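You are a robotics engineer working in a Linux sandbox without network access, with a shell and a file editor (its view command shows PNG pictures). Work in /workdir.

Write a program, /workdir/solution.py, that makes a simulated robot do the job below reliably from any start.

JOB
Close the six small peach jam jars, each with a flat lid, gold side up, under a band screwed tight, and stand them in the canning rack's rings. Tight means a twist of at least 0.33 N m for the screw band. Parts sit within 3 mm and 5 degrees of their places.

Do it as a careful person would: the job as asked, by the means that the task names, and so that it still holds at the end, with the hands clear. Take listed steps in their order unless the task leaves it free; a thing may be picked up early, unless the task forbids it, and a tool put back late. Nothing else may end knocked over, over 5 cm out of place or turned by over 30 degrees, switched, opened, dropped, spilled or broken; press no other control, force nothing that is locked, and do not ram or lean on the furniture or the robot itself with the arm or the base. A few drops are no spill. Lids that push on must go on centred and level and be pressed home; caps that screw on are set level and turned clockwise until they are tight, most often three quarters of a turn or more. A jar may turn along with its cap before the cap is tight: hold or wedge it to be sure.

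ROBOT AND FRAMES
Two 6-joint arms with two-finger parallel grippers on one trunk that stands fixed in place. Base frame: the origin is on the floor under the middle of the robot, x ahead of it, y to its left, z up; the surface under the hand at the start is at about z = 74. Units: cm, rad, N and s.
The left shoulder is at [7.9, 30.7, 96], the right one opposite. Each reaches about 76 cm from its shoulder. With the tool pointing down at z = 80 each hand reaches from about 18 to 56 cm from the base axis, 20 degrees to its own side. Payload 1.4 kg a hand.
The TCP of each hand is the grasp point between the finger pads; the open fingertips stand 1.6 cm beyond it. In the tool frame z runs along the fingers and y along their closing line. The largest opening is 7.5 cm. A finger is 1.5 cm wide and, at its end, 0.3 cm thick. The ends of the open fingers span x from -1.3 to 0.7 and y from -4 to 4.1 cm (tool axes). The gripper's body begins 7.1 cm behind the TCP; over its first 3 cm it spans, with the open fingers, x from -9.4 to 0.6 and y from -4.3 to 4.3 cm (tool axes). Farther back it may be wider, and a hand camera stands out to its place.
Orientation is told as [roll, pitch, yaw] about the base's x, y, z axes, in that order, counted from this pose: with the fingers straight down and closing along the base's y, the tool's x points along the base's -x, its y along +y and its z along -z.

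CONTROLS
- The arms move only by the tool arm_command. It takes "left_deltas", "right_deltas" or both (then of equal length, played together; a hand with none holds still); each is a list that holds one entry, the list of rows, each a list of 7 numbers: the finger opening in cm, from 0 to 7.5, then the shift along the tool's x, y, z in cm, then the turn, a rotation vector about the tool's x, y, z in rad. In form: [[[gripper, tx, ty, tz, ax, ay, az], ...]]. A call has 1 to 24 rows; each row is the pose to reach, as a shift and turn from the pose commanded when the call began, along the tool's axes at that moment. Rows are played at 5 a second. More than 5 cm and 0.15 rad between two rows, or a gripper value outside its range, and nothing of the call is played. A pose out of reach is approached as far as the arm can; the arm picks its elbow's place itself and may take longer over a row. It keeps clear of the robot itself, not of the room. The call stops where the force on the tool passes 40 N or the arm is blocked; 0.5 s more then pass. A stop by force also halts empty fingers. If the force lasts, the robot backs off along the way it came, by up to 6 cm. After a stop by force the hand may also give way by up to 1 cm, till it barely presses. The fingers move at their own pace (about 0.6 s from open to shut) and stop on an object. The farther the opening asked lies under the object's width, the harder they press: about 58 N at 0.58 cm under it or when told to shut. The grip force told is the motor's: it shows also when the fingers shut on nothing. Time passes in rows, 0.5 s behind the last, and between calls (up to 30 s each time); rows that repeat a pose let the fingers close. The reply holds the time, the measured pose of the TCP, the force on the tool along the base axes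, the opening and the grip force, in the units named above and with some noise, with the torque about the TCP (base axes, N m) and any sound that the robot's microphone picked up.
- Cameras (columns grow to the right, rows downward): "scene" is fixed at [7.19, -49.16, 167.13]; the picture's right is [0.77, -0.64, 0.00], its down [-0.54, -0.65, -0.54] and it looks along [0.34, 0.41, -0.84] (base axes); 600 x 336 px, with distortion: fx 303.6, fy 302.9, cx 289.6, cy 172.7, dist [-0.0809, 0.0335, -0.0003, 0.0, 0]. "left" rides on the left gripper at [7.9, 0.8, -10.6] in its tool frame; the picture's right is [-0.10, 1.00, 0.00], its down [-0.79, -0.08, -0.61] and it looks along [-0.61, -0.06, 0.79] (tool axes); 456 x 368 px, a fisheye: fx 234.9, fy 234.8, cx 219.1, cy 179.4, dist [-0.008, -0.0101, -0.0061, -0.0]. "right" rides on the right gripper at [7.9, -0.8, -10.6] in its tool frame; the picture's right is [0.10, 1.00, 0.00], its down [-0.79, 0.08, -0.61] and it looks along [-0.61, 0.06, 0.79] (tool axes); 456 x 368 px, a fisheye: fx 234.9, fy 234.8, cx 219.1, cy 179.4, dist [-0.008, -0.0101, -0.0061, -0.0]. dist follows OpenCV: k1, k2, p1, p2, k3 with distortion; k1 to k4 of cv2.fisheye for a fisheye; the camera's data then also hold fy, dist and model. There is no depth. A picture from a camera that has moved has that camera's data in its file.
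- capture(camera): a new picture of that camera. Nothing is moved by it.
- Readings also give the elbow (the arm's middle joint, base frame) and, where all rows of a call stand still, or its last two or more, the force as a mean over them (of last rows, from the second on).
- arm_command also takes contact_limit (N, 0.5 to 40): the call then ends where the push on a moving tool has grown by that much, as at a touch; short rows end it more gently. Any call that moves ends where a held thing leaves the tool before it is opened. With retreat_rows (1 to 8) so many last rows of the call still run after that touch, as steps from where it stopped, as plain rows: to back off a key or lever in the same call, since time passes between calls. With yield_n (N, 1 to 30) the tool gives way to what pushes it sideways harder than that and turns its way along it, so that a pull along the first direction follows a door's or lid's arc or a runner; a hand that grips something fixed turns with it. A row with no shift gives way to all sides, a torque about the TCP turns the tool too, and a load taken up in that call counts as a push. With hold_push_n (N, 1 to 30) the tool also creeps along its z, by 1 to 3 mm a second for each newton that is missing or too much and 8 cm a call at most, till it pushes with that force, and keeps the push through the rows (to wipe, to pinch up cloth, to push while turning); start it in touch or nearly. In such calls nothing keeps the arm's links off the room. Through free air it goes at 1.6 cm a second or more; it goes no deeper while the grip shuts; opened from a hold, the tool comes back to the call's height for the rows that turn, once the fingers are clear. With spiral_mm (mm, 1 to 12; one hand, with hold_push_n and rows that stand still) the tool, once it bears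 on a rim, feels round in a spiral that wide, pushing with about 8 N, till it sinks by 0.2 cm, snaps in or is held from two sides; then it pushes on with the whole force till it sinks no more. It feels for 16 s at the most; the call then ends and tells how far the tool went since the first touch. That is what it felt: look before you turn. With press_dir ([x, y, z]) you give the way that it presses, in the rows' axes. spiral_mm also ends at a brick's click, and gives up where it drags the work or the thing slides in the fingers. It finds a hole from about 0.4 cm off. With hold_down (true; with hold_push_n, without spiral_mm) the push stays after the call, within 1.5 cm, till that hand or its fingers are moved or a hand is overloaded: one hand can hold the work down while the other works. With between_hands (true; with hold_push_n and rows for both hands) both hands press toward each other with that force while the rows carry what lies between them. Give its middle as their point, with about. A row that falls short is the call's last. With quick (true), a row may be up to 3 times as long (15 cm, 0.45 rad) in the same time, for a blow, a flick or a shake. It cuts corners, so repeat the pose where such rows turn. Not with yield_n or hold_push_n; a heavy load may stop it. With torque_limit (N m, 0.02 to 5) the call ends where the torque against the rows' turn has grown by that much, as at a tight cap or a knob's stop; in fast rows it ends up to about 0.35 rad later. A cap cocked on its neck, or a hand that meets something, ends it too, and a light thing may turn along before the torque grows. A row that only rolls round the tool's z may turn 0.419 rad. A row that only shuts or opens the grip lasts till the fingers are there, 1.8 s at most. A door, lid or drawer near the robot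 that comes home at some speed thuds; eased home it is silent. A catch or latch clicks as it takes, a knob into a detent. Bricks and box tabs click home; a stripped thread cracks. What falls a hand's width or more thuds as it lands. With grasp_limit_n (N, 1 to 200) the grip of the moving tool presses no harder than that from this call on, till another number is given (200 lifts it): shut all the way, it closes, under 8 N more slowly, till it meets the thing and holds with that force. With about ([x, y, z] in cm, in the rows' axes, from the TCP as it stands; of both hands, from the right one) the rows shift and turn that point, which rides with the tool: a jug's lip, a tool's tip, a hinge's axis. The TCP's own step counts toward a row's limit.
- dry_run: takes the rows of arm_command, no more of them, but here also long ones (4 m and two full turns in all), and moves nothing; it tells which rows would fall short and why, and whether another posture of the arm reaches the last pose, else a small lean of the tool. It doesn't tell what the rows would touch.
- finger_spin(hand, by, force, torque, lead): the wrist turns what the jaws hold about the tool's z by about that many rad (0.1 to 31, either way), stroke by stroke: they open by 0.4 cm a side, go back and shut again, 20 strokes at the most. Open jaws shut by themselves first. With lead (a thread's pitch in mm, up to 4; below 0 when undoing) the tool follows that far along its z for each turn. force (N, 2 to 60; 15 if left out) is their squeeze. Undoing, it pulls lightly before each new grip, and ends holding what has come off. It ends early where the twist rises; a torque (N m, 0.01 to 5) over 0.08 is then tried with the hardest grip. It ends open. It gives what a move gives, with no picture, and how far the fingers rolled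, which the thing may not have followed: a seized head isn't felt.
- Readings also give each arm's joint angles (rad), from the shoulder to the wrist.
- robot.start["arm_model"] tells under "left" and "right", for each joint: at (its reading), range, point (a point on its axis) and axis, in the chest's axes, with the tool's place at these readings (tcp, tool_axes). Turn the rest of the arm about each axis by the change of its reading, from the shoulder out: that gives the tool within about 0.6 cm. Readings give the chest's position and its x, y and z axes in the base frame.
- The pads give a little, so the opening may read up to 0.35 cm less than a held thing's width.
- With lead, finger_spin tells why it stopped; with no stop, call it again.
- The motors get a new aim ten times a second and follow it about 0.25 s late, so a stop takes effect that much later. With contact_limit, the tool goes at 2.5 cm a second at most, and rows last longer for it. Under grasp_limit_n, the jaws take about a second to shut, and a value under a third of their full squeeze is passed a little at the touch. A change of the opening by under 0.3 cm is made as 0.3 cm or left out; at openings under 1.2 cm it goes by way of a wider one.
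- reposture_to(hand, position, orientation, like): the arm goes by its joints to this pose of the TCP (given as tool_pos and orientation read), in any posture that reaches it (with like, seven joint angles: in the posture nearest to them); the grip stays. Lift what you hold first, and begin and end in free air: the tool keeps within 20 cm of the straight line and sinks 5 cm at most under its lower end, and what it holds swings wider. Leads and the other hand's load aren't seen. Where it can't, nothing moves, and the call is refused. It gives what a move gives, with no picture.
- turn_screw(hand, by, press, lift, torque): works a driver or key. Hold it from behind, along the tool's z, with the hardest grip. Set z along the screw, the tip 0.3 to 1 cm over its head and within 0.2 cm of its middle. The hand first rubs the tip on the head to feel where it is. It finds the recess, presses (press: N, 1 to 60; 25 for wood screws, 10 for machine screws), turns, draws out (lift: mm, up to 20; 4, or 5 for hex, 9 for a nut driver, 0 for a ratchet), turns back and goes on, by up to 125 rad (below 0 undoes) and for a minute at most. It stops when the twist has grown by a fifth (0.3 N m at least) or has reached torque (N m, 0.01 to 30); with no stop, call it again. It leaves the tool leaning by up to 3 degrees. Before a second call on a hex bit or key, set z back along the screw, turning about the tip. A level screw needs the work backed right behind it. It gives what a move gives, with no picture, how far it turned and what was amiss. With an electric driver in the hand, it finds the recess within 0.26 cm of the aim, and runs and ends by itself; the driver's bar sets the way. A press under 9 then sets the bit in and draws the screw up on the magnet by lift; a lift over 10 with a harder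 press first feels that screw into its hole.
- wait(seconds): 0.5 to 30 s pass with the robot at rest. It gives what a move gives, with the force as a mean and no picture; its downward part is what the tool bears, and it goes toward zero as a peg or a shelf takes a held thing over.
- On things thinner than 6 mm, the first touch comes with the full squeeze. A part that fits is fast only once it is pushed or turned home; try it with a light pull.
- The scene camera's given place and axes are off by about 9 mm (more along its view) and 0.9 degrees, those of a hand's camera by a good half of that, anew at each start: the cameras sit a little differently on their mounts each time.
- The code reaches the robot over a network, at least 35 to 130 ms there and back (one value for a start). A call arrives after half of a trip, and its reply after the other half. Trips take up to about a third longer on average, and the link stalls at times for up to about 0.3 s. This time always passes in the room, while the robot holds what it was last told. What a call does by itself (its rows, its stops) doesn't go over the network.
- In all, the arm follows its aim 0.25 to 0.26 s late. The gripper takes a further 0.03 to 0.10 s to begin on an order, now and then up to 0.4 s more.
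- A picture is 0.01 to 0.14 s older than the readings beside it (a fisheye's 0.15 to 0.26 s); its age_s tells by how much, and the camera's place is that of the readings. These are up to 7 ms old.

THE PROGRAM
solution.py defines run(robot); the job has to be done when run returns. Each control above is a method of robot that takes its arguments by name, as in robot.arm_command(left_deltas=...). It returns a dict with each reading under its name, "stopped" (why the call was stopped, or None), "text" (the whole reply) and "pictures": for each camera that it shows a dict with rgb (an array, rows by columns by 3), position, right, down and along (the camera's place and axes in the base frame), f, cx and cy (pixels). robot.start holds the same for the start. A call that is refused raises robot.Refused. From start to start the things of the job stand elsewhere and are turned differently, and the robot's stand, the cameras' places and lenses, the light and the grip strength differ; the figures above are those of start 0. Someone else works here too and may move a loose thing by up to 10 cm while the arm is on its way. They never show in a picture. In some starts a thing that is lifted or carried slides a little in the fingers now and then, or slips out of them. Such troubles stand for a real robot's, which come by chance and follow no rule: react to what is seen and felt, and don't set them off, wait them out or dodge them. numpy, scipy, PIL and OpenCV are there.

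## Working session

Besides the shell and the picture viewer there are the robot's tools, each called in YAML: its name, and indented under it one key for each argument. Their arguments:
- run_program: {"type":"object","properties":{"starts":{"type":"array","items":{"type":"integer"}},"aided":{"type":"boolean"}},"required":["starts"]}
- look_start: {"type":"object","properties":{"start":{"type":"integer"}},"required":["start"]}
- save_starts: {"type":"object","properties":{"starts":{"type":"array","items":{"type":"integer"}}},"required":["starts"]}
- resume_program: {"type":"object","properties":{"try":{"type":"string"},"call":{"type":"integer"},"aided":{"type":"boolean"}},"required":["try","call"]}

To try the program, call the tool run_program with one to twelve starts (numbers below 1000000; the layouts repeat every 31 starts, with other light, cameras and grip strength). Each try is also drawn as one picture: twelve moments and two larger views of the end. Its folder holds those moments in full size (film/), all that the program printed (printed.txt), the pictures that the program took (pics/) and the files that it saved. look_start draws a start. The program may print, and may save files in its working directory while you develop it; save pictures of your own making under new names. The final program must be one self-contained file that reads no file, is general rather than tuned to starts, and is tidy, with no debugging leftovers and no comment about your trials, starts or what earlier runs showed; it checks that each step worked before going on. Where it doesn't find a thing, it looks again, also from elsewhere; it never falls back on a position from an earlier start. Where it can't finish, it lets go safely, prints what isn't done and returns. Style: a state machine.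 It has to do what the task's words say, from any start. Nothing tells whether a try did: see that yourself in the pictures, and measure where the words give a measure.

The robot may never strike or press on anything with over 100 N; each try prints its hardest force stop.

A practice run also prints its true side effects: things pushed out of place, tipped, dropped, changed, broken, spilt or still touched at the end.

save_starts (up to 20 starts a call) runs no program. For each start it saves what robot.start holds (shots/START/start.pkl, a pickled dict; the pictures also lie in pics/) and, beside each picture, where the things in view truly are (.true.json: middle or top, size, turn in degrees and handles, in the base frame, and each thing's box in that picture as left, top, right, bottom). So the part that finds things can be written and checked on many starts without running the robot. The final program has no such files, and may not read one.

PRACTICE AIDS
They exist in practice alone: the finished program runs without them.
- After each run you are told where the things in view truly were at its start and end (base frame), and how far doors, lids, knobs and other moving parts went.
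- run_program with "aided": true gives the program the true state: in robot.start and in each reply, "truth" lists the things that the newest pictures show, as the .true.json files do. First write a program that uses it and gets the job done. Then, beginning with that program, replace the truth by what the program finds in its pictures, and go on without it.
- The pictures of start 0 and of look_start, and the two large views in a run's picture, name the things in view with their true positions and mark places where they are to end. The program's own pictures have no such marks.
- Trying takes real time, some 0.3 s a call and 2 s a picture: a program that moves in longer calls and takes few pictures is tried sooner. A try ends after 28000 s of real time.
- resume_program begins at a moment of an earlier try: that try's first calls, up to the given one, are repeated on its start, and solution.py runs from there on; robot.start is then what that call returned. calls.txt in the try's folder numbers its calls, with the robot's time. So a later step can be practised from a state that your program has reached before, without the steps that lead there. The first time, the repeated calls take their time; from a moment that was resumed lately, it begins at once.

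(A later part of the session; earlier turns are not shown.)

```bash
cd /workdir && cat src/i_job.py
```

```text
# ---------------------------------------------------------------- the job

PATIENCE = 25           # setbacks before the job is given up


class Job:
    """The state machine: each state is a method that does one step and returns the next state."""

    def __init__(self, robot):
        link = Link(robot)
        self.arms = self.left, self.right = [Arm(link, name) for name in ("left", "right")]
        self.scene = Scene()
        self.planner = Planner(self.scene, *self.arms)
        self.calibrated = False
        self.jar = self.move = None     # what the present step is about
        self.involved = []
        self.surveyed = False           # nothing has been touched since the last survey
        self.setbacks = 0
        self.recoveries = 0             # tries at the present recovery

    def run(self):
        state = self.calibrate
        while state is not None:
            try:
                state = state()
            except Setback as setback:
                print(f"{state.__name__}: {setback}")
                self.setbacks += 1
                for thing in self.involved:
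                    thing.troubles += 1
                self.involved = []
                state = self.recover if self.calibrated else self.calibrate
                if self.setbacks >= PATIENCE + 3:
                    state = self.give_up

    def calibrate(self):
        scene = self.scene
        with scene.keeping_out(*TABLE_SPACE):
            for arm in self.arms:
                go_home(scene, arm)
            scene.rack = calibrate_arms(scene, self.arms)
            scene.ledge = measure_ledge(scene, self.arms)
        self.calibrated = True
        return self.survey

    def survey(self):
        """Look over the table; if something is missing, look again from other sides."""
        scene, known, pictures, sightings = self.scene, self.scene.things, [], []
        for arm in self.arms:
            go_home(scene, arm)
        for sweep in range(3):
            with scene.keeping_out(*TABLE_SPACE):
                fresh = [picture for arm in self.arms for picture in overview(scene, arm, sweep)]
            pictures += fresh
            sightings += [sighting for picture in fresh for sighting in sight_things(picture)]
            self.check_rack(pictures)
            if scene.update(known, find_things(pictures, sightings)):
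                break
        self.surveyed = True
        return self.decide

    def check_rack(self, pictures):
        views = [holes for holes in map(rack_holes, pictures) if len(holes)]
        if views and np.mean([is_astray(self.scene.rack, holes) for holes in views]) > 0.6:
            rack = find_rack(views)
            if rack is not None:
                self.scene.rack = rack

    def decide(self):
        """Choose the next step: the jar that is furthest on comes first."""
        jars = [jar for jar in self.scene.of(*JARS) if not (jar.kind is CLOSED_JAR and jar.centred)]
        jars.sort(key=lambda jar: (jar.troubles // 4, -JARS.index(jar.kind), self.right.chain.distance_to(jar.place)))
        if not jars:
            return self.finish if self.surveyed else self.survey
        for foresight, self.jar in product((True, False), jars):
            for state, self.move in self.steps_for(self.jar, foresight):
                if self.move:
                    self.surveyed = False
                    return state
        return self.give_up if self.surveyed else self.survey

    def steps_for(self, jar, foresight):
        """The states that would bring a jar on, the best first, each with its move if one is found."""
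        planner = self.planner
        if jar.kind is CLOSED_JAR and self.scene.ring_at(jar.place) is not None:
            yield self.check_in_ring if jar.off is None else self.centre_in_ring, planner.to_ring(jar)
        elif jar.kind is CLOSED_JAR:
            yield self.stand_in_rack, planner.to_ring(jar)
            yield self.shift, planner.bring_out([jar], planner.to_ring)
        elif not planner.work_stroke(jar):
            yield self.shift, planner.bring_jar(jar, foresight)
            if not foresight:
                yield self.shift, planner.bring_out([jar], lambda _: planner.bring_jar(jar, False))
        elif jar.kind is OPEN_JAR:
            yield self.put_lid, planner.lid_onto(jar)
            yield self.shift, planner.bring_jar(jar, True)
        elif jar.kind is LIDDED_JAR:
            yield self.put_band, planner.band_onto(jar)
            bands = planner.by_ease(SCREW_BAND)
            yield self.shift, planner.bring_out(bands, lambda band: planner.band_onto(jar, [band]))
            if not any(map(planner.is_at_hand, bands)):
                yield self.shift, planner.bring_out(bands, planner.is_at_hand)
            yield self.put_band, planner.band_anyhow(jar)
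            yield self.shift, planner.bring_out(bands, lambda _: planner.band_anyhow(jar))
        else:
            yield self.regrip_band, Move(self.right, Hold(jar, 0.0), planner.work_stroke(jar)[0], jar.place, 0.0)

    def begin(self, arm, *things):
        self.involved = list(things)
        for other in self.arms:
            if other is not arm:
                go_home(self.scene, other)

    def shift(self):
        """Move a thing to a better place on the table."""
        move = self.move
        self.begin(move.arm, move.hold.thing)
        take(self.scene, move.arm, move.hold, move.pick)
        set_down(self.scene, move.arm, move.place, move.drop)
        return self.decide

    def put_lid(self):
        move = self.move
        self.begin(move.arm, move.hold.thing, self.jar)
        take(self.scene, move.arm, move.hold, move.pick)
        lay_lid(self.scene, move.arm, self.jar, move.drop)
        centre_lid(self.scene, move.arm, move.hold.thing, self.jar)
        self.scene.things.remove(move.hold.thing)
        return self.decide

    def put_band(self):
        move, jar = self.move, self.jar
        arm, hold = move.arm, move.hold
        self.begin(arm, hold.thing, jar)
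        take(self.scene, arm, hold, move.pick)
        seat_band(self.scene, arm, jar, move.drop)
        self.scene.things.remove(hold.thing)
        jar.kind = BANDED_JAR
        if arm is self.right and hold.lean == 0.0 and move.drop in self.planner.work_stroke(jar)[:4]:
            hold.thing, hold.origin = jar, (jar.place, move.drop)
            hold.in_tool = hold.in_tool @ upright(-THREAD_START * Z)
            return self.start_thread
        arm.relax()
        let_go(arm, 3.0)
        return self.decide

    def regrip_band(self):
        move = self.move
        self.begin(move.arm, self.jar)
        grasp(self.scene, move.arm, move.hold, move.pick)
        press_down(move.arm)
        return self.start_thread

    def start_thread(self):
        """Turn the band as far as one stroke goes, and lift the jar by it."""
        arm, hold = self.right, self.right.hold
        stroke = self.planner.work_stroke(self.jar) or [hold.origin[1]]
        turn_band(arm, [hold.origin[1], stroke[-1]])
        hold.in_tool = hold.in_tool @ upright((self.jar.place[2] - arm.held_pose[2, 3]) * Z)
        hold.origin = arm.held_pose[:3, 3], stroke[-1]
        lift(self.scene, arm)
        return self.screw_tight

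    def screw_tight(self):
        tighten(self.scene, self.right, self.left)
        put_back(self.scene, self.right)
        return self.decide

    def stand_in_rack(self):
        move = self.move
        self.begin(move.arm, self.jar)
        take(self.scene, move.arm, move.hold, move.pick)
        set_down(self.scene, move.arm, move.place, move.drop)
        return self.check_in_ring

    def centre_in_ring(self):
        move = self.move
        self.begin(move.arm, self.jar)
        nudge(self.scene, move.arm, move.hold, move.pick, -self.jar.off)
        return self.check_in_ring

    def check_in_ring(self):
        self.begin(self.move.arm, self.jar)
        self.jar.off = measure_in_ring(self.scene, self.move.arm, self.jar)
        return self.decide

    def recover(self):
        self.recoveries += 1
        self.clear_hands()
        self.recoveries = 0
        return self.survey if self.setbacks < PATIENCE else self.give_up

    def clear_hands(self):
        """Put back what is held and take the hands away."""
        scene = self.scene
        for arm in self.arms:
            arm.relax()
            holds = arm.hold is not None and arm.width > 5.5 and not arm.unburdened
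            if holds and arm.held_pose[2, 3] > arm.hold.origin[0][2] + 0.8:
                if scene.room(apply(arm.pose, arm.hold.points), arm.hold.thing).min() < 1.0:
                    arm.rise(2.0)
                put_back(scene, arm, skip=self.recoveries - 1)
            elif not is_home(arm):
                let_go(arm, 0.0)
                while scene.room(apply(arm.pose, HAND)).min() < 1.5 and arm.pose[2, 3] < CLEAR - 3:
                    arm.rise(2.0)
            go_home(scene, arm)

    def finish(self):
        if len(self.scene.of(*JARS)) < COUNT:
            return self.give_up
        print("All six jars are closed tight and stand in the rack.")
        return None

    def give_up(self):
        for self.recoveries in (1, 2, 3):
            with suppress(Setback):
                self.clear_hands()
                break
        jars = self.scene.of(*JARS)
        print(f"Not done: {COUNT - sum(jar.kind is CLOSED_JAR for jar in jars)} of the jars are not closed tight, "
              f"{COUNT - sum(jar.centred for jar in jars)} do not stand in the rack.")
        return None


def run(robot):
    Job(robot).run()
```

```bash
cd /workdir && cat src/g_skills.py
```

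```text
# ---------------------------------------------------------------- handling the things

TWIST = 0.56            # N m as the wrists read it, which leaves a margin for their friction
VICE_LEAN, VICE_TIP = np.pi / 2, 1.3


def locate(scene, arm, thing, axes=(), distance=20.0):
    """Measure a thing's place from close by, from several sides if need be; returns the picture that told."""
    cameras = []
    for view in scene.viewpoints(arm, thing, distance, axes):
        camera = apply(view, arm.mount[:3, 3])
        if any(np.linalg.norm(camera - other) < 7.0 for other in cameras) or not try_to_go(scene, arm, view):
            continue
        picture = arm.look()
        fit = fit_shape(picture, thing.kind.shape, upright(scene.standing(thing.place)), reach=12.0, height=0.15)
        painted = paint_share(picture, thing.kind, fit.place) or 0.0
        if fit.support > 0.6 and fit.seen > 0.6 and painted > 0.4 and gap(fit.place, thing.place) < 1.5:
            thing.place = fit.place
            return picture
        cameras.append(camera)
        if len(cameras) == 3:
            break
    raise Setback(f"the {thing.kind.name} is not where it was")


def last_look(picture, thing):
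    """Make sure from just above that the thing is still in its place; returns that place as it now appears."""
    fit = fit_shape(picture, thing.kind.shape, upright(thing.place), reach=12.0, height=0.2)
    if fit.support > 0.55 and gap(fit.place, thing.place) < 0.9:
        return fit.place
    place = find_jam(picture, thing.place) if thing.kind in JARS else fit.place if fit.support > 0.4 else None
    if place is None or gap(place, thing.place) > 0.8:
        raise Setback(f"the {thing.kind.name} has moved")
    return place


def check_hold(arm, picture):
    """Measure how a held lid or band sits in the fingers, in which it may have slid or tipped."""
    hold, shape = arm.hold, arm.hold.thing.kind.shape
    expected = picture.tool @ hold.in_tool
    fit = fit_shape(picture, shape, expected, reach=10.0, height=0.12)
    if fit.support < 0.6:
        starts = (raised(turned(expected, rot(tip * picture.tool[:3, 1])), slide)
                  for slide, tip in product((0.0, -0.3, -0.6), (0.0, -0.1, 0.1, -0.2, 0.2)))
        slid = max((fit_shape(picture, shape, start, 12.0, 0.2, 0.05) for start in starts), key=lambda fit: fit.support)
        fit = slid if slid.support > fit.support + 0.12 else fit
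    if fit.support < 0.4:
        raise Setback(f"the {hold.thing.kind.name} does not sit well in the fingers")
    hold.in_tool = inverse(picture.tool) @ fit.pose


def check_width(arm, kind):
    if abs(arm.width - (2 * kind.radius - 0.2)) > 0.4:
        raise Setback(f"the {arm.name} hand does not hold the {kind.name}")


def reach_round(arm, goal, lead, kind):
    """Lower the open hand in front of a thing and draw it back round it; tells whether the way was free."""
    brink = raised(shifted(goal, lead), kind.height - kind.tip + 0.4)
    arm.move(brink, 0.6)
    arm.settle(brink, [0.4, 0.08, 0.3])
    free = arm.descend(raised(brink, -1.0) if lead.any() else goal, 1.4)
    if free:
        arm.settle(goal, [0.2, 0.15, 0.12], tries=5)
    return not arm.touches or arm.pose[2, 3] < goal[2, 3] + 0.25


def grasp(scene, arm, hold, swing):
    """Come down on a thing and grip it where it stands."""
    thing, kind = hold.thing, hold.thing.kind
    locate(scene, arm, thing, axes=[hold.pose(arm, thing.place, swing)[:3, :3]])
    lead = scene.lead(arm, hold, swing)
    hover = shifted(hold.pose(arm, thing.place, swing), lead + kind.hover * Z)
    go(scene, arm, hover)
    for _ in range(3):
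        arm.settle(hover, [0.3, 0.15, 0.3])
        thing.place = last_look(arm.look(), thing)
        if reach_round(arm, hold.pose(arm, thing.place, swing), lead, kind):
            break
        arm.relax()
        arm.rise(hover[2, 3] - arm.pose[2, 3])
    else:
        raise Setback(f"the {arm.name} hand has met something")
    arm.grip(0.0, kind.squeeze)
    check_width(arm, kind)
    hold.in_tool[:3, 3] = apply(inverse(arm.pose), thing.place) * [1, 0, 1]
    hold.origin = thing.place, swing
    arm.hold = hold


def lift(scene, arm):
    hold = arm.hold
    arm.move(scene.lifted(arm, hold, *hold.origin), load=hold.thing.kind.weight)
    check_width(arm, hold.thing.kind)
    if not arm.unburdened:
        return
    if hold.thing.kind is not BANDED_JAR:
        raise Setback("the jar has slid down in the fingers")
    jar, (place, swing) = hold.thing, hold.origin
    jar.kind, hold.thing = LIDDED_JAR, Thing(SCREW_BAND, place + THREAD_START * Z)
    hold.in_tool, hold.origin = hold.in_tool @ upright(THREAD_START * Z), (hold.thing.place, swing)
    scene.things.append(hold.thing)
    arm.load = 0.0
    raise Setback("the band has not taken the jar's thread")


def take(scene, arm, hold, swing):
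    """Grip a thing and lift it; a jar at arm's length is lifted only as it is carried off."""
    grasp(scene, arm, hold, swing)
    if arm.can_halt(arm.pose, hold):
        lift(scene, arm)
    if hold.thing.kind not in JARS:
        check_hold(arm, arm.look())


def let_go(arm, height):
    arm.grip(OPEN)
    arm.hold, arm.load = None, 0.0
    arm.rise(height)


def lower(arm, place, swing, within):
    """Stand the held thing this near its place, let that bear the weight only then, and withdraw."""
    hold, kind = arm.hold, arm.hold.thing.kind
    goal = hold.pose(arm, place, swing)
    for attempt in range(4):
        if attempt:
            arm.move(raised(goal, 0.9), load=kind.weight)
        if arm.descend(raised(goal, 0.6), 1.0):
            arm.settle(raised(goal, 0.6), [within, 0.7 * within, 0.25])
            arm.descend(goal, 0.35)
        if arm.pose[2, 3] - goal[2, 3] > hold.slid + 1.2:
            hold.slid = arm.pose[2, 3] - goal[2, 3]
            arm.rise(1.5)
            raise Setback(f"something is in the way of the {kind.name}, or it has slid in the fingers")
        arm.play([raised(arm.pose, -0.1)] * 6, load=0.0)
        if gap(arm.held_pose[:3, 3], place) < within:
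            break
    hold.thing.place, hold.thing.off = np.r_[arm.held_pose[:2, 3], place[2]], None
    let_go(arm, kind.hover)


def set_down(scene, arm, place, swing):
    hold = arm.hold
    go(scene, arm, scene.lifted(arm, hold, place, swing))
    check_width(arm, hold.thing.kind)
    if scene.ring_at(place) is None:
        return lower(arm, place, swing, 0.5)
    picture = arm.look()
    if is_astray(scene.rack, rack_holes(picture)):
        raise Setback("the rack has moved")
    shift = rack_shift(picture, scene.rack, place)
    place = place if shift is None else place + shift
    arm.settle(raised(hold.pose(arm, place, swing), scene.lift(place) - 0.6), [0.12, 0.12, 0.3])
    lower(arm, place, swing, 0.1)


def nudge(scene, arm, hold, swing, shift):
    """Move a thing a little way where it stands."""
    grasp(scene, arm, hold, swing)
    place = hold.thing.place + shift
    arm.move(raised(hold.pose(arm, place, swing), 1.0), speed=0.5, load=hold.thing.kind.weight)
    lower(arm, place, swing, 0.1)


def measure_in_ring(scene, arm, jar):
    """How far a jar stands off its ring's middle, measured against the holes round it."""
    picture = locate(scene, arm, jar, distance=25.0)
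    ring = scene.ring_at(jar.place)
    if ring is None:
        raise Setback("the jar does not stand in a ring")
    place = fit_shape(picture, jar.kind.shape, upright(scene.standing(jar.place)), height=0.01).place
    shift = rack_shift(picture, scene.rack, ring)
    return (place - ring - (0.0 if shift is None else shift)) * [1, 1, 0]


def hover_over(scene, arm, jar, height, swing):
    """Bring the held lid or band exactly over a jar, with its foot this high over the jar's."""
    hold = arm.hold
    check_hold(arm, locate(scene, arm, jar, axes=[hold.pose(arm, jar.place, swing)[:3, :3]]))
    go(scene, arm, hold.pose(arm, jar.place + (height + 1.0) * Z, swing))
    arm.settle(hold.pose(arm, jar.place + height * Z, swing), [0.08, 0.05, 0.15], tries=6)


def press_down(arm):
    """Press with the held thing where it is; returns the height that its foot comes to."""
    arm.play([arm.pose] * 3, push=np.array([0.5, 1.0, 1.0]) * PRESS)
    return arm.held_pose[2, 3]


def lay_lid(scene, arm, jar, swing):
    """Lay the held lid on the jar, without the fingertips bearing on its rim."""
    hold = arm.hold
    hover_over(scene, arm, jar, LID_SEAT + 1.0, swing)
    seen = find_jam(arm.look(), jar.place)
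    if seen is not None and gap(seen, jar.place) > 0.7:
        raise Setback("the jar has moved")
    goal = hold.pose(arm, jar.place + (LID_SEAT + 0.3) * Z, swing)
    arm.descend(goal, 0.4)
    arm.settle(goal, [0.1, 0.1, 0.12], tries=3)
    hold.thing.place = jar.place + LID_SEAT * Z
    jar.kind = LIDDED_JAR
    let_go(arm, 3.0)


def centre_lid(scene, arm, lid, jar):
    """A lid settles in the middle of the rim; one that has stayed on its edge is moved there.

    The fingers take it across the way it is off, where it stands out over the jar's neck on both sides."""
    for _ in range(4):
        locate(scene, arm, lid)
        shift, hold = (jar.place - lid.place) * [1, 1, 0], Hold(lid, 0.0)
        along = np.arctan2(shift[1], shift[0]) - arm.chain.heading_to(lid.place)
        swings = scene.swings(arm, hold, lid.place)
        if np.linalg.norm(shift) < 0.25 or not swings:
            break
        nudge(scene, arm, hold, min(swings, key=lambda swing: abs(np.sin(swing - along)) + 0.05 * abs(swing)), shift)
    jar.place[:2] = lid.place[:2]


def seat_band(scene, arm, jar, swing):
    """Set the held band level over the lid, down on the jar's thread."""
    hold = arm.hold
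    for _ in range(3):
        hover_over(scene, arm, jar, LIDDED_JAR.height + 0.4, swing)
        arm.descend(hold.pose(arm, jar.place + THREAD_START * Z, swing), 0.4)
        if abs(press_down(arm) - jar.place[2] - THREAD_START) < 0.35:
            return
        arm.relax()
        arm.rise(2.5)
    raise Setback("the band does not go over the lid")


def along_thread(arm, start, swings):
    """The poses that turn the held band through these swings, about its own axis and down its thread."""
    return raised(arm.hold.pose(arm, start, swings), (swings - swings[0]) * THREAD_PITCH / (2 * np.pi))


def turn_band(arm, stroke):
    """Turn the held band on to the thread of the standing jar, which is pressed on the table meanwhile."""
    swings = np.linspace(stroke[0], stroke[-1], int((stroke[0] - stroke[-1]) / 0.12) + 2)
    poses = along_thread(arm, arm.held_pose[:3, 3], swings)
    arm.play([*poses[1:], poses[-1]], push=PRESS, twist=0.05)
    arm.relax()


def vice_poses(arm, jar, place, swing):
    """The poses by which a level hand comes to a jar in the air: its entry, its halt and its grip."""
    grip = Hold(jar, VICE_LEAN, VICE_TIP).pose(arm, place, swing)
    back = -grip[..., :3, 2]
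    entry = shifted(Hold(jar, VICE_LEAN - 0.25, VICE_TIP).pose(arm, place, swing), 15.0 * back + 2.0 * Z)
    return np.stack([entry, shifted(grip, 5.5 * back), grip], axis=-3)


def plan_meeting(scene, turner, holder, jar):
    """Where one hand can hold the jar by its band in the air and the other by its body."""
    places = np.array(list(product(np.arange(22.0, 49.0, 2.0), np.arange(-46.0, -6.0, 2.0), TABLE + np.array([12, 14, 16.5]))))
    swings = np.array([0.0, 0.15, -0.15, 0.3, -0.3])
    costs = (gap(places, jar.place) / 4 + np.abs(holder.chain.distance_to(places) - 62) + 2 * places[:, 2]
             + np.abs(turner.chain.distance_to(places) - 28) + 3 * np.maximum(scene.front - places[:, 0], 0))
    for place in places[np.argsort(costs)]:
        good = scene.allows(holder, vice_poses(holder, jar, place, swings), jar, margin=1.0)
        stroke = scene.stroke(turner, turner.hold, place, jar) if good.any() else []
        if len(stroke) >= 16:
            return place, swings[good][0], stroke
    raise Setback("the hands find no place to meet")


def grip_jar_body(holder, jar, place, swing):
    """Close the level hand, from its halt, round the jar that the other hand holds out."""
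    holder.settle(vice_poses(holder, jar, place, swing)[1], [0.25, 0.12, 0.3])
    place = find_jam(holder.look(), place)
    if place is None:
        raise Setback("the jar does not hang from its band")
    _, halt, grip = vice_poses(holder, jar, place, swing)
    holder.settle(halt, [0.25, 0.08, 0.3])
    for share in (0.35, 0.7, 1.0):
        holder.move(between(halt, grip, share), 0.8)
        if holder.touches:
            raise Setback(f"the {holder.name} hand has met something")
    holder.settle(grip, [0.2, 0.15, 0.2])
    holder.grip(0.0)
    check_width(holder, OPEN_JAR)


def twist_band(turner, holder, stroke):
    """Turn the band on the held jar till it is tight or the stroke ends; tells whether it is tight."""
    poses = along_thread(turner, turner.held_pose[:3, 3], np.arange(stroke[0], stroke[-1] - 0.05, -0.03))
    if not turner.play(poses[2:-6:2], torque_limit=0.25):
        return False
    tight = False
    for pose in poses[np.argmin(np.linalg.norm(poses[:, :3, :3] - turner.pose[:3, :3], axis=(1, 2))) + 1:]:
        turner.play([pose] * 3, push=0.0)
        tight = (turner.reading("wrist_torque")[2] - holder.reading("wrist_torque")[2]) / 2 > TWIST
        if tight:
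            break
    turner.relax()
    return tight


def tighten(scene, turner, holder):
    """Screw the band tight in the air: one hand turns it while the other holds the jar."""
    jar = turner.hold.thing
    place, swing, stroke = plan_meeting(scene, turner, holder, jar)
    entry, halt, _ = vice_poses(holder, jar, place, swing)
    start = turner.hold.pose(turner, place, stroke[0])
    for _ in range(4):
        go(scene, turner, start)
        turner.settle(start, 0.15)
        if is_home(holder):
            with scene.keeping_out(place, 11.0, TABLE + 60):
                go(scene, holder, entry)
        holder.move(halt, speed=2.0)
        try:
            grip_jar_body(holder, jar, place, swing)
            if twist_band(turner, holder, stroke):
                jar.kind = CLOSED_JAR
        finally:
            holder.grip(OPEN)
            holder.move(halt)
            holder.move(entry, speed=2.0)
        if jar.kind is CLOSED_JAR:
            break
    with scene.keeping_out(place, 11.0, TABLE + 60):
        go_home(scene, holder)
    if jar.kind is not CLOSED_JAR:
        raise Setback("the band does not get tight")


def put_back(scene, arm, skip=0):
    """Set the held thing down where it was taken, or else on a free spot near there."""
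    hold, (origin, _) = arm.hold, arm.hold.origin
    if hold.thing.kind not in JARS:
        hold.in_tool = Hold(hold.thing, hold.lean).in_tool      # the table levels it if it has tipped
    places, spare = scene.spots(hold.thing)
    own = [] if hold.thing.kind is SCREW_BAND and origin[2] > BOARD else [origin]
    for place in [*own, *best_apart(places, gap(places, origin) - 2 * np.minimum(spare, 4.0), 40)][skip:]:
        for swing in scene.swings(arm, hold, place)[:3]:
            goal = scene.lifted(arm, hold, place, swing)
            if arm.can_halt(goal, hold) and scene.route(arm, arm.pose, goal, hold) is not None:
                return set_down(scene, arm, place, swing)
    raise Setback(f"there is no place for the {hold.thing.kind.name}")
```

```bash
cd /workdir && cat src/e_plan.py src/h_choose.py
```

```text
# ---------------------------------------------------------------- planning grips and ways

COUNT = 6
RING_TOP = TABLE + 3.2
TABLE_SPACE = (45.0, 0.0), 100.0, TABLE + 11.5      # a column that holds all the things, wherever they are
RINGS = np.array([[x, y, RACK_FLOOR - PLATE] for x in (-9.65, 0.0, 9.65) for y in (-4.8, 4.8)])
HOLD = np.array([-0.3, 0.0, 0.75])          # a held thing's axis goes through this point of the tool,
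LID_HOLD = np.array([0.1, 0.0, 1.35])       # and a lid's through this one
PRESS = 8.0                                 # N, on a band while it finds its thread
TIP_CORNERS = np.array([[0.65, 0.0, 1.6], [-1.0, 0.0, 1.6]])
SIGHT = np.array([-0.26, 0.0, 0.966])       # the middle of the camera's clear view, in the tool's axes,
SIGHT_PAST = np.array([-0.14, 0.0, 0.99])   # and of its view past a held thing
LEANS = (0.3, 0.45, 0.15, 0.6, 0.75, 0.0, 0.9, 1.05, 1.2, -0.15, -0.3, -0.45, -0.6)
SWINGS = np.array([0.0, 0.25, -0.25, 0.5, -0.5, 0.8, -0.8, 1.1, -1.1, 1.45, -1.45, 1.8, -1.8])
LEAST_BEND, EASY_BEND = 0.3, 0.9            # of the elbow: a stretched arm moves and feels less exactly
FULL_STROKE = np.linspace(1.9, -1.9, 20)


def hand_points():
    """Points on the open hand with its wrist and camera, in the tool's frame."""
    points = [(x, 0.0, -12.4) for x in (0.0, 2.0, 4.0, 6.0)]
    points += product((6.9, 9.7), (-2.2, 0.0, 2.2), (-13.7, -10.8))
    for z, back, side in ((1.6, -1.0, 4.1), (0.0, -2.3, 4.3), (-2.0, -3.9, 4.7), (-3.5, -5.4, 5.4),
                          (-5.0, -9.4, 7.2), (-7.0, -9.4, 7.2), (-9.0, -9.4, 4.5)):
        across = (-side, side) if z > -4 else np.linspace(-side, side, 5)
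        points += product(np.linspace(back, 0.65, int((0.65 - back) / 2.5) + 2), across, [z])
    wrist = [circle(r, z, 8) - [4.4, 0, 0] for r, z in ((3, -13), (3, -17), (3.5, -21), (4.5, -25), (4.5, -29))]
    return np.vstack([points, *wrist])


HAND = hand_points()
LEEWAY = np.minimum(0.05 + 0.15 * (1.6 - HAND[:, 2]), 0.9)


def ledge_room(points, ledge):
    return np.maximum(points[..., 0] - ledge, np.abs(points[..., 2] - np.mean(LEDGE_LEVELS)) - np.ptp(LEDGE_LEVELS) / 2)


class Hold:
    """A thing and its pose in the tool's frame."""

    def __init__(self, thing, lean, tip=None):
        self.thing, self.lean = thing, lean
        R = tool_axes(0.0, lean)
        if tip is None:
            tip = thing.kind.tip if thing.place[2] > BOARD else max(thing.kind.tip, 0.1)
        point = LID_HOLD if thing.kind is FLAT_LID and lean > 0 else HOLD
        self.in_tool = frame(R.T, point + R[2] * (min((TIP_CORNERS - point) @ R[2]) - tip))
        self.origin = None              # the place and the swing at which it was taken
        self.slid = 0.0                 # how much lower it may hang

    def pose(self, arm, place, swing):
        """The tool's pose with the thing upright at this place, swung off the line from the shoulder."""
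        return frame(about("z", arm.chain.heading_to(place) + swing), place) @ inverse(self.in_tool)

    @property
    def points(self):
        kind = self.thing.kind
        return apply(self.in_tool, np.vstack([circle(kind.radius, z, 12) for z in np.linspace(0, kind.height, 3)]))


@dataclass
class Move:
    """A plan to carry a thing to a place."""
    arm: Arm
    hold: Hold
    pick: float         # the tool's swing where it takes the thing
    place: np.ndarray
    drop: float         # and where it puts it


def covered_kind(known, looks_banded, spare_bands):
    """How far on a covered jar is. A band is hard to tell from afar, so the number of loose ones must agree."""
    if known is OPEN_JAR or (known is BANDED_JAR and not looks_banded and spare_bands > 0):
        return LIDDED_JAR
    return BANDED_JAR if known is LIDDED_JAR and looks_banded and spare_bands < 0 else known


class Scene:
    """What stands on the table and round it, and the free ways between."""

    def __init__(self):
        self.rack, self.ledge = upright([60.0, 8.0, PLATE]), LEDGE      # until they are measured
        self.things = []
        self.posts = []
        self.barriers = []              # upright columns to keep out of: place, radius and top
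        self.footholds = []             # every place where a thing has stood: the table is there

    def of(self, *kinds):
        return [thing for thing in self.things if thing.kind in kinds]

    @property
    def rings(self):
        return apply(self.rack, RINGS)

    def ring_at(self, place):
        return next((ring for ring in self.rings if gap(ring, place) < 2.0), None)

    def standing(self, place):
        """The place at the nearest of the levels on which things stand there."""
        levels = np.array([TABLE if self.ring_at(place) is None else RACK_FLOOR, POST, TABLE + LID_SEAT])
        return np.r_[place[:2], levels[np.argmin(np.abs(levels - place[2]))]]

    @property
    def front(self):
        """From this x on, a carried thing is surely over the table."""
        return min((mark[0] for mark in self.footholds + self.posts), default=0.0) - 1.0

    def update(self, known, seen):
        """Take over what a survey has found, with what is known of those things; tells whether all were found."""
        jars = [thing for thing in seen if thing.kind in JARS][:COUNT]
        spare_bands = sum(thing.kind is SCREW_BAND for thing in seen) - sum(old.kind in JARS[:2] for old in known)
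        for thing in sorted(seen, key=lambda thing: min((gap(thing.place, old.place) for old in known), default=0)):
            alike = [old for old in known if old.kind is thing.kind or (old.kind in JARS and thing.kind in JARS)]
            old = min(alike, key=lambda old: gap(old.place, thing.place), default=None)
            if old is None or gap(old.place, thing.place) > 12.0:
                old = Thing(BANDED_JAR if thing.kind is CLOSED_JAR else thing.kind, thing.place)
            known = [other for other in known if other is not old]
            if thing.kind in JARS[1:]:
                thing.kind = covered_kind(old.kind, thing.kind is CLOSED_JAR, spare_bands)
            thing.troubles, thing.off = old.troubles, old.off if gap(old.place, thing.place) < 0.8 else None
        for jar in jars:
            jar.place[2] = TABLE if self.ring_at(jar.place) is None else RACK_FLOOR
        lids, bands = (COUNT - sum(jar.kind in kinds for jar in jars) for kinds in (JARS[1:], JARS[2:]))
        loose = [thing for thing in seen if thing.kind is FLAT_LID][:lids] + [thing for thing in seen if thing.kind is SCREW_BAND][:bands]
        self.things = jars + loose
        for thing in self.things:
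            marks = self.posts if thing.place[2] > BOARD else self.footholds
            if all(gap(thing.place, mark) > 3.0 for mark in marks):
                marks.append(thing.place)
        return len(self.things) == COUNT + lids + bands

    @contextmanager
    def keeping_out(self, place, radius, top):
        self.barriers.append((place, radius, top))
        try:
            yield
        finally:
            self.barriers.pop()

    @contextmanager
    def supposing(self, thing, place, kind=None):
        """For planning ahead: the scene with one thing elsewhere, or further on."""
        before = thing.place, thing.kind
        thing.place, thing.kind = place, kind or thing.kind
        try:
            yield
        finally:
            thing.place, thing.kind = before

    def room(self, points, without=None, floor=True):
        """How far each point is from the nearest obstacle, but for the thing left out."""
        x, y, z = np.moveaxis(points, -1, 0).copy()
        along, across, _ = np.moveaxis(np.abs(apply(inverse(self.rack), points)), -1, 0)
        rack = np.minimum(np.maximum(along - 14.2, across - 9.2), np.maximum(along - 17, across - 4))
        room = np.minimum.reduce([
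            np.maximum(rack, z - RING_TOP),
            ledge_room(points, self.ledge),
            np.maximum(np.interp(y, *self.back()) + 0.4 * (z - TABLE) - x, np.abs(y - self.rack[1, 3]) - 38),
            z - TABLE + (0 if floor else 99)])
        columns = [(thing.place, thing.kind.radius, thing.top[2]) for thing in self.things if thing is not without]
        columns += [(post, 6.3, BOARD) for post in self.posts] + [((6, side), 6.4, 106.0) for side in (-30, 30)]
        low, high = np.array([[x.min(), y.min(), z.min()], [x.max(), y.max(), z.max()]]) + [[-3], [3]]
        for (u, v, *_), radius, top in columns + self.barriers:
            if low[2] < top and low[0] - radius < u < high[0] + radius and low[1] - radius < v < high[1] + radius:
                room = np.minimum(room, np.maximum(np.sqrt((x - u) ** 2 + (y - v) ** 2) - radius, z - top))
        return room

    def back(self):
        """For each y, the x up to which the table is free: the card stands behind the rack and the things."""
        ys = np.arange(-60.0, 80.0, 2.0)
        marks = np.array([self.rack[:3, 3], *self.footholds, *self.posts])
        behind_things = np.where(np.abs(ys[:, None] - marks[:, 1]) < 11, marks[:, 0] + 6.0, 0).max(axis=1)
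        return ys, np.maximum(behind_things, self.rack[0, 3] + np.abs(self.rack[0, :2]) @ [16.0, 9.2] + 5.5)

    def allows(self, arm, poses, without=None, margin=0.0, bend=LEAST_BEND, push=0.0):
        """For each run of poses: whether the arm reaches them all and the hand touches nothing there.

        The robot also refuses aims that lie in its own body, as they may while the hand presses."""
        good = arm.chain.reaches(poses, bend=bend).all(axis=-1)
        if good.any():
            poses = poses[good].reshape(-1, 4, 4)
            free = self.room(apply(poses, HAND), without) >= LEEWAY + margin
            free &= ledge_room(apply(arm.chain.aim(arm.chain.true_joints(poses), push), HAND), LEDGE) > 0.1 * push
            good[good] = free.reshape(good.sum(), -1).all(axis=1)
        return good

    def swings(self, arm, hold, place, bend=LEAST_BEND):
        """The swings at which the hand can come down to hold a thing at this place, and lift it."""
        heights = np.linspace(0, max(self.lift(place), hold.thing.kind.hover) + 0.8, 3)
        poses = np.stack([raised(hold.pose(arm, place, SWINGS), height) for height in heights], axis=1)
        return list(SWINGS[self.allows(arm, poses, hold.thing, bend=bend)])

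    def lead(self, arm, hold, swing):
        """How far in front of a band, or behind it, the fingers can come down: they only just span its middle."""
        goal, kind = hold.pose(arm, hold.thing.place, swing), hold.thing.kind
        leads = np.outer([2.5, 2.0, -3.2, 1.5, 0.0] if kind.radius > 3.5 else [0.0], np.cross(goal[:3, 1], Z))
        ways = shifted(goal, leads[:, None] + np.outer([kind.hover + 0.5, kind.height - kind.tip - 0.6], Z))
        return next(iter(leads[self.allows(arm, ways, hold.thing, bend=0.55)]), leads[-1])

    def stroke(self, arm, hold, place, without, height=0.0, **demands):
        """The longest clockwise run of swings through which the hand can turn what it holds at this place."""
        poses = hold.pose(arm, place, FULL_STROKE)
        good = self.allows(arm, np.stack([poses, raised(poses, height)], axis=1), without, **demands)
        runs = np.split(np.arange(len(good)), np.flatnonzero(~good))
        return max((list(FULL_STROKE[run[good[run]]]) for run in runs), key=len)

    def lifted(self, arm, hold, place, swing):
        """The pose at which a thing is just clear of its place, and of the ledge."""
        forward = max(0.0, self.ledge + hold.thing.kind.radius + 1.8 - place[0])
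        return shifted(hold.pose(arm, place, swing), [forward, 0.0, self.lift(place)])

    def lift(self, place):
        return 2.5 if self.ring_at(place) is None else RING_TOP + 1.3 - RACK_FLOOR

    def clearance(self, poses, ends, hold, spare=1.8):
        """For each pose of a way: whether the hand and its load have room to spare, and whether they at least pass."""
        points, load = (HAND, None) if hold is None else (np.vstack([HAND, hold.points]), hold.thing)
        least, room = (self.room(apply(T, points), load).min(axis=-1) for T in (ends, poses))
        travelled = np.linalg.norm(poses[..., None, :3, 3] - ends[:, :3, 3], axis=-1)
        return [room + 0.15 >= np.minimum(wish, spare) for wish in ((least + 0.15 * travelled).min(axis=-1), least.min())]

    def low_route(self, arm, start, goal, hold):
        """The rows that carry a jar close over the table, round the other jars rather than over them, or None."""
        chain, jar, ends = arm.chain, hold.thing, np.array([start, goal])
        held = ends @ hold.in_tool
        places = held[:, :3, 3]
        if jar.kind not in JARS or places[:, 2].max() > RING_TOP + 2.5 or gap(*places) < 3.0:
            return None
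        swings = np.angle((held[:, 0, 0] + 1j * held[:, 1, 0]) / np.exp(1j * chain.heading_to(places)))

        def poses_at(spots):
            behind, ahead = gap(spots, places[0]), gap(spots, places[1])
            return hold.pose(arm, spots, (swings[0] * ahead + swings[1] * behind) / (ahead + behind))

        cells = AREA[::4, ::4] + (RING_TOP + 1.8) * Z
        free = (cells[..., 0] > self.front) & chain.reaches(poses_at(cells), margin=0.2)
        free |= gap(cells[:, :, None], places).min(axis=-1) < 3.0
        costs = np.full(free.shape, np.inf)
        low, high = (self.clearance(poses_at(cells[free] + rise * Z), ends, hold)[0] for rise in (0.0, 7.5))
        costs[free] = np.select([low, high], [1.0, 8.0], 60.0)
        path = cheapest_path(cells, costs + 2 * ramp(self.room(cells + 6 * Z, jar), 7.5, 5.0), *places)
        if path is None:
            return None
        levels, run = np.arange(2.5, 17.0, 0.5), np.r_[0, np.cumsum(gap(path[1:], path[:-1]))]
        path[:, 2] = TABLE
        roomy = self.clearance(poses_at(path[:, None] + levels[:, None] * Z), ends, hold)[0]
        needs = np.where(roomy, levels[0], levels + 0.5).max(axis=1)
        path[:, 2] += np.max(needs - 0.8 * np.maximum(np.abs(run - run[:, None]) - 2.0, 0), axis=1)

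        def way(share):
            return poses_at(np.stack([np.interp(share * run[-1], run, values) for values in path.T], axis=-1))

        first, last = way(np.array([0.0, 1.0]))
        rows = np.vstack([line(start, first, 1.5), paced(way, 2.0), line(last, goal, 1.5)])
        passable = chain.reaches(rows, 0.02, 0.15) & self.clearance(rows, ends, hold, 1.3)[1]
        return rows if passable.all() and roomy[:, -1].all() else None

    def route(self, arm, start, goal, hold=None):
        """The rows of the lowest free way over the things from start to goal, or None."""
        chain, ends = arm.chain, np.array([start, goal])
        heavy = hold is not None and hold.thing.kind in JARS
        radii = chain.distance_to(ends[:, :3, 3])

        def over(T, level, limit):
            """T at this level, drawn in to this radius and leant forward as far as the reach demands."""
            out, radius = (T[:3, 3] - chain.shoulder) * [1, 1, 0], chain.distance_to(T[:3, 3])
            place = [*(chain.shoulder + out * np.clip(radius, 23, limit) / radius)[:2], level]
            leans = np.outer(np.arange(0.0, 0.35 if heavy else 0.8, 0.1), np.cross(out, Z) / radius)
            poses = frame(Rotation.from_rotvec(leans).as_matrix() @ T[:3, :3], place)
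            return next(iter(poses[chain.reaches(poses, margin=0.02, bend=0.2)]), None)

        def straight_up(T, level):
            """A load is raised and lowered straight, so that it would fall back on its place if it slipped."""
            poses = raised(T, np.linspace(level - T[2, 3], 0, 8) if hold else [0.0])
            return next(iter(poses[chain.reaches(poses, margin=0.02, bend=0.2)]), T)

        makeshifts = []
        for rise, limit in [(None, 99), *product((0, 3, 6, 9, 12, 16), (99, 60, 52, 44, 36))]:
            if radii.max() < limit < 99:
                continue
            marks, level = [start, goal], ends[:, 2, 3].max() + (rise or 0)
            if rise is not None:
                marks[1:1] = straight_up(start, level), *(over(T, level, limit) for T in ends), straight_up(goal, level)
                if any(T is None for T in marks):
                    continue
            marks = [A for A, B in zip(marks, marks[1:]) if A is start or np.linalg.norm((B - A)[:3, 3]) > 0.5] + [goal]
            marks[1:-1] = [T for T in marks[1:-1] if np.linalg.norm((T - start)[:3, 3]) > 0.5]
            rows = np.vstack([arm.sweep(A, B, 2.5 if heavy else 3.5) for A, B in zip(marks, marks[1:])])
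            roomy, passable = map(all, self.clearance(rows, ends, hold))
            over_table = hold is None or rows[:, 0, 3].min() > min(self.front, *ends[:, 0, 3]) - 1.0
            if roomy and over_table:
                return rows
            if passable:
                makeshifts.append((not roomy, not over_table, len(makeshifts), rows))
        return min(makeshifts)[-1] if makeshifts else None

    def viewpoints(self, arm, thing, distance, axes):
        """Free poses from which the camera sees the thing's top unhidden; those with the given axes first."""
        lean, swing = np.array(sorted(product(LEANS, SWINGS), key=lambda wish: abs(wish[0] - 0.1) + 0.4 * abs(wish[1]))).T
        R = np.repeat([*axes, *tool_axes(arm.chain.heading_to(thing.place) + swing, lean)], 2, axis=0)
        sights = np.outer(np.resize([distance, distance + 7], len(R)), SIGHT_PAST if arm.hold else SIGHT) + arm.mount[:3, 3]
        poses = frame(R, thing.top - np.einsum("nij,nj->ni", R, sights))
        for T in poses[arm.chain.reaches(poses)]:
            rays = np.linspace(thing.top + circle(2.5, 0, 6), apply(T, arm.mount[:3, 3]), 20)[3:]
            if self.allows(arm, T[None, None], margin=1.2)[0] and self.room(rays, thing).min() > 0:
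                yield T

    def spots(self, thing):
        """Free places on the table for a thing, with the room to spare round it."""
        low, high = np.min(self.footholds + self.posts, axis=0), np.max(self.footholds + self.posts, axis=0)
        low[0] = min(low[0], self.rack[0, 3] - np.abs(self.rack[0, :2]) @ [14.0, 9.2] + 3.0)
        xs, ys = np.arange(low[0] - 0.5, high[0], 1.0), np.arange(low[1], high[1], 1.0)
        places = np.stack(np.meshgrid(xs, ys, [TABLE]), -1).reshape(-1, 3)
        spare = np.minimum(self.room(places - 9 * Z, thing, floor=False), places[:, 0] - self.ledge) - thing.kind.radius
        return places[spare > 1.0], spare[spare > 1.0]

    def moves(self, arms, thing, places):
        """For each of these places in turn, the handiest move of the thing to it, if one of the arms can manage it.

        After trouble with the thing, the move is done another way."""
        def handy(arm, hold, place):
            swings = np.array(self.swings(arm, hold, place))
            poses = raised(hold.pose(arm, place, swings), 4.0)
            stretch = np.maximum(EASY_BEND - arm.chain.bend(poses), 0)
            return sorted(zip(0.6 * np.abs(swings) + 2.5 * stretch + 0.5 * ~arm.can_halt(poses, hold), swings))[:3]

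        grips = [(arm, hold, handy(arm, hold, thing.place)) for arm, hold in product(arms, [Hold(thing, lean) for lean in LEANS])]
        grips = [grip for grip in grips if grip[2]]
        ideal = 0.3 if thing.kind in JARS else 0.0      # flat things are measured best from straight above
        for place in places if grips else ():
            options = [(a + b + abs(hold.lean - ideal) + 0.2 * arms.index(arm), Move(arm, hold, pick, place, drop))
                       for arm, hold, picks in grips for (a, pick), (b, drop) in product(picks, handy(arm, hold, place))]
            best = (move for _, move in sorted(options, key=lambda option: option[0])[:20])
            yield from list(islice(filter(self.has_route, best), 1 + thing.troubles % 4))[-1:]

    def has_route(self, move):
        arm, hold = move.arm, move.hold
        ends = self.lifted(arm, hold, hold.thing.place, move.pick), self.lifted(arm, hold, move.place, move.drop)
        return self.route(arm, *ends, hold) is not None


def cheapest_path(cells, costs, start, goal):
    """A smooth line from start to goal through a grid of cells that cost this much to cross, or None."""
    here, there = (np.unravel_index(np.argmin(gap(cells, end)), costs.shape) for end in (start, goal))
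    steps, totals = np.hypot(*np.mgrid[-1:2, -1:2]), np.full(costs.shape, np.inf)
    totals[there] = 0.0
    for _ in range(2 * max(costs.shape)):
        totals = np.minimum(totals, grey_erosion(totals, structure=-steps) + costs - 1)
    if np.isinf(totals[here]):
        return None
    path, totals = [start], np.pad(totals, 1, constant_values=np.inf)
    while here != there:
        around = totals[here[0]:here[0] + 3, here[1]:here[1] + 3] + np.where(steps > 0, steps, np.inf)
        here = tuple(np.add(here, np.unravel_index(np.argmin(around), (3, 3))) - 1)
        path.append(goal if here == there else cells[here])
    chord = np.linspace(start, goal, len(path))
    bow = gaussian_filter1d(np.vstack([-(path - chord)[:0:-1], path - chord, -(path - chord)[-2::-1]]), 1.5, axis=0)
    return chord + bow[len(path) - 1:2 * len(path) - 1]


def best_apart(places, costs, count, apart=3.0):
    """The cheapest places that are not too near each other."""
    for _ in range(count):
        if not np.isfinite(costs).any():
            return
        place = places[np.argmin(costs)]
        costs = np.where(gap(places, place) < apart, np.inf, costs)
        yield place


# ---------------------------------------------------------------- choosing the next move

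class Planner:
    """Finds moves for the two arms. The right hand turns the bands, pointing straight down."""

    def __init__(self, scene, left, right):
        self.scene, self.left, self.right = scene, left, right

    def nearer_first(self, place):
        return sorted((self.left, self.right), key=lambda arm: arm.chain.distance_to(place))

    def by_ease(self, kind):
        return sorted(self.scene.of(kind), key=lambda thing: (thing.troubles, self.right.chain.distance_to(thing.place)))

    def work_stroke(self, jar, margin=0.0):
        """The swings through which a band can be turned on the jar where it stands; none if they are too few."""
        if self.scene.ring_at(jar.place) is not None or self.right.chain.distance_to(jar.place) > 44:
            return []
        hold = Hold(Thing(SCREW_BAND, jar.place), 0.0)
        stroke = self.scene.stroke(self.right, hold, jar.place + THREAD_END * Z, jar, 3.5, push=PRESS, margin=margin)
        return stroke if len(stroke) >= (6 if jar.kind is BANDED_JAR else 14) else []

    def band_onto(self, jar, bands=None):
        """A move of a band on to the jar with the grip that can go on to turn it, or None."""
        stroke = self.work_stroke(jar)
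        for band in bands or self.by_ease(SCREW_BAND):
            hold = Hold(band, 0.0)
            for pick in self.scene.swings(self.right, hold, band.place, 0.55)[band.troubles:band.troubles + 3]:
                move = Move(self.right, hold, pick, jar.place + THREAD_START * Z, stroke[0])
                if self.scene.has_route(move):
                    return move
        return None

    def band_anyhow(self, jar):
        return self.band_onto(jar) or self.first_move(self.by_ease(SCREW_BAND), jar.place + THREAD_START * Z)

    def lid_onto(self, jar):
        return self.first_move(self.by_ease(FLAT_LID), jar.place + LID_SEAT * Z)

    def first_move(self, things, place):
        for thing in things:
            for move in self.scene.moves(self.nearer_first(place), thing, [place]):
                return move
        return None

    def is_at_hand(self, thing):
        """Whether the right hand can take the thing in some way."""
        return any(self.scene.swings(self.right, Hold(thing, lean), thing.place) for lean in LEANS)

    def relay(self, thing, cost, usable, wise, count=20):
        """A move of the thing to the cheapest free spot at which it is usable and wise to have it, or None."""
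        scene = self.scene

        def holds_at(place, test):
            with scene.supposing(thing, place):
                return test()

        places, spare = scene.spots(thing)
        costs = cost(places, self.left.chain.distance_to(places), self.right.chain.distance_to(places)) - np.minimum(spare, 7.0)
        spots = best_apart(places, np.where(gap(places, thing.place) > 2.5, costs, np.inf), count)
        moves = scene.moves(self.nearer_first(thing.place), thing, (place for place in spots if holds_at(place, usable)))
        return next((move for move in moves if holds_at(move.place, wise)), None)

    def bring_jar(self, jar, foresight):
        """A move of the jar to where it can be closed; with foresight, only to where nothing then blocks the rest."""
        def cost(places, left, right):
            ease = 0.15 * np.abs(right - 30) + 0.3 * np.maximum(left - 52, 0)
            return np.where((right > 17) & (right < 43), ease, np.inf)

        def wise():
            lid = jar.kind is not OPEN_JAR or self.lid_onto(jar)
            band = jar.kind is BANDED_JAR or self.band_anyhow(jar)
            with self.scene.supposing(jar, jar.place, CLOSED_JAR):
                return lid and band and self.to_ring(jar)

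        if not foresight:
            return self.relay(jar, cost, lambda: self.work_stroke(jar), lambda: True)
        return self.relay(jar, cost, lambda: self.work_stroke(jar, margin=0.6), wise)

    def bring_out(self, things, usable):
        """A move of an awkwardly placed thing into the open, to where it is usable, or None."""
        def cost(places, left, right):
            cramped = np.maximum(self.scene.ledge + 12 - places[:, 0], 0)
            return np.where(np.minimum(left, right) < 55, 0.2 * np.maximum(left, right) + cramped, np.inf)

        moves = (self.relay(thing, cost, lambda: True, lambda: usable(thing), count=60) for thing in things)
        return next(filter(None, moves), None)

    def to_ring(self, jar):
        """A move of the jar into its ring or else a free one: the far ones first, since the hand comes in low."""
        scene = self.scene
        own = scene.ring_at(jar.place)
        free = [ring for ring in scene.rings if all(gap(ring, other.place) > 6.0 for other in scene.things if other is not jar)]
        for ring in [own] if own is not None else sorted(free, key=lambda ring: -ring[0] - 0.4 * gap(ring, jar.place)):
            for move in scene.moves(self.nearer_first(ring), jar, [ring]):
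                return move
        return None
```

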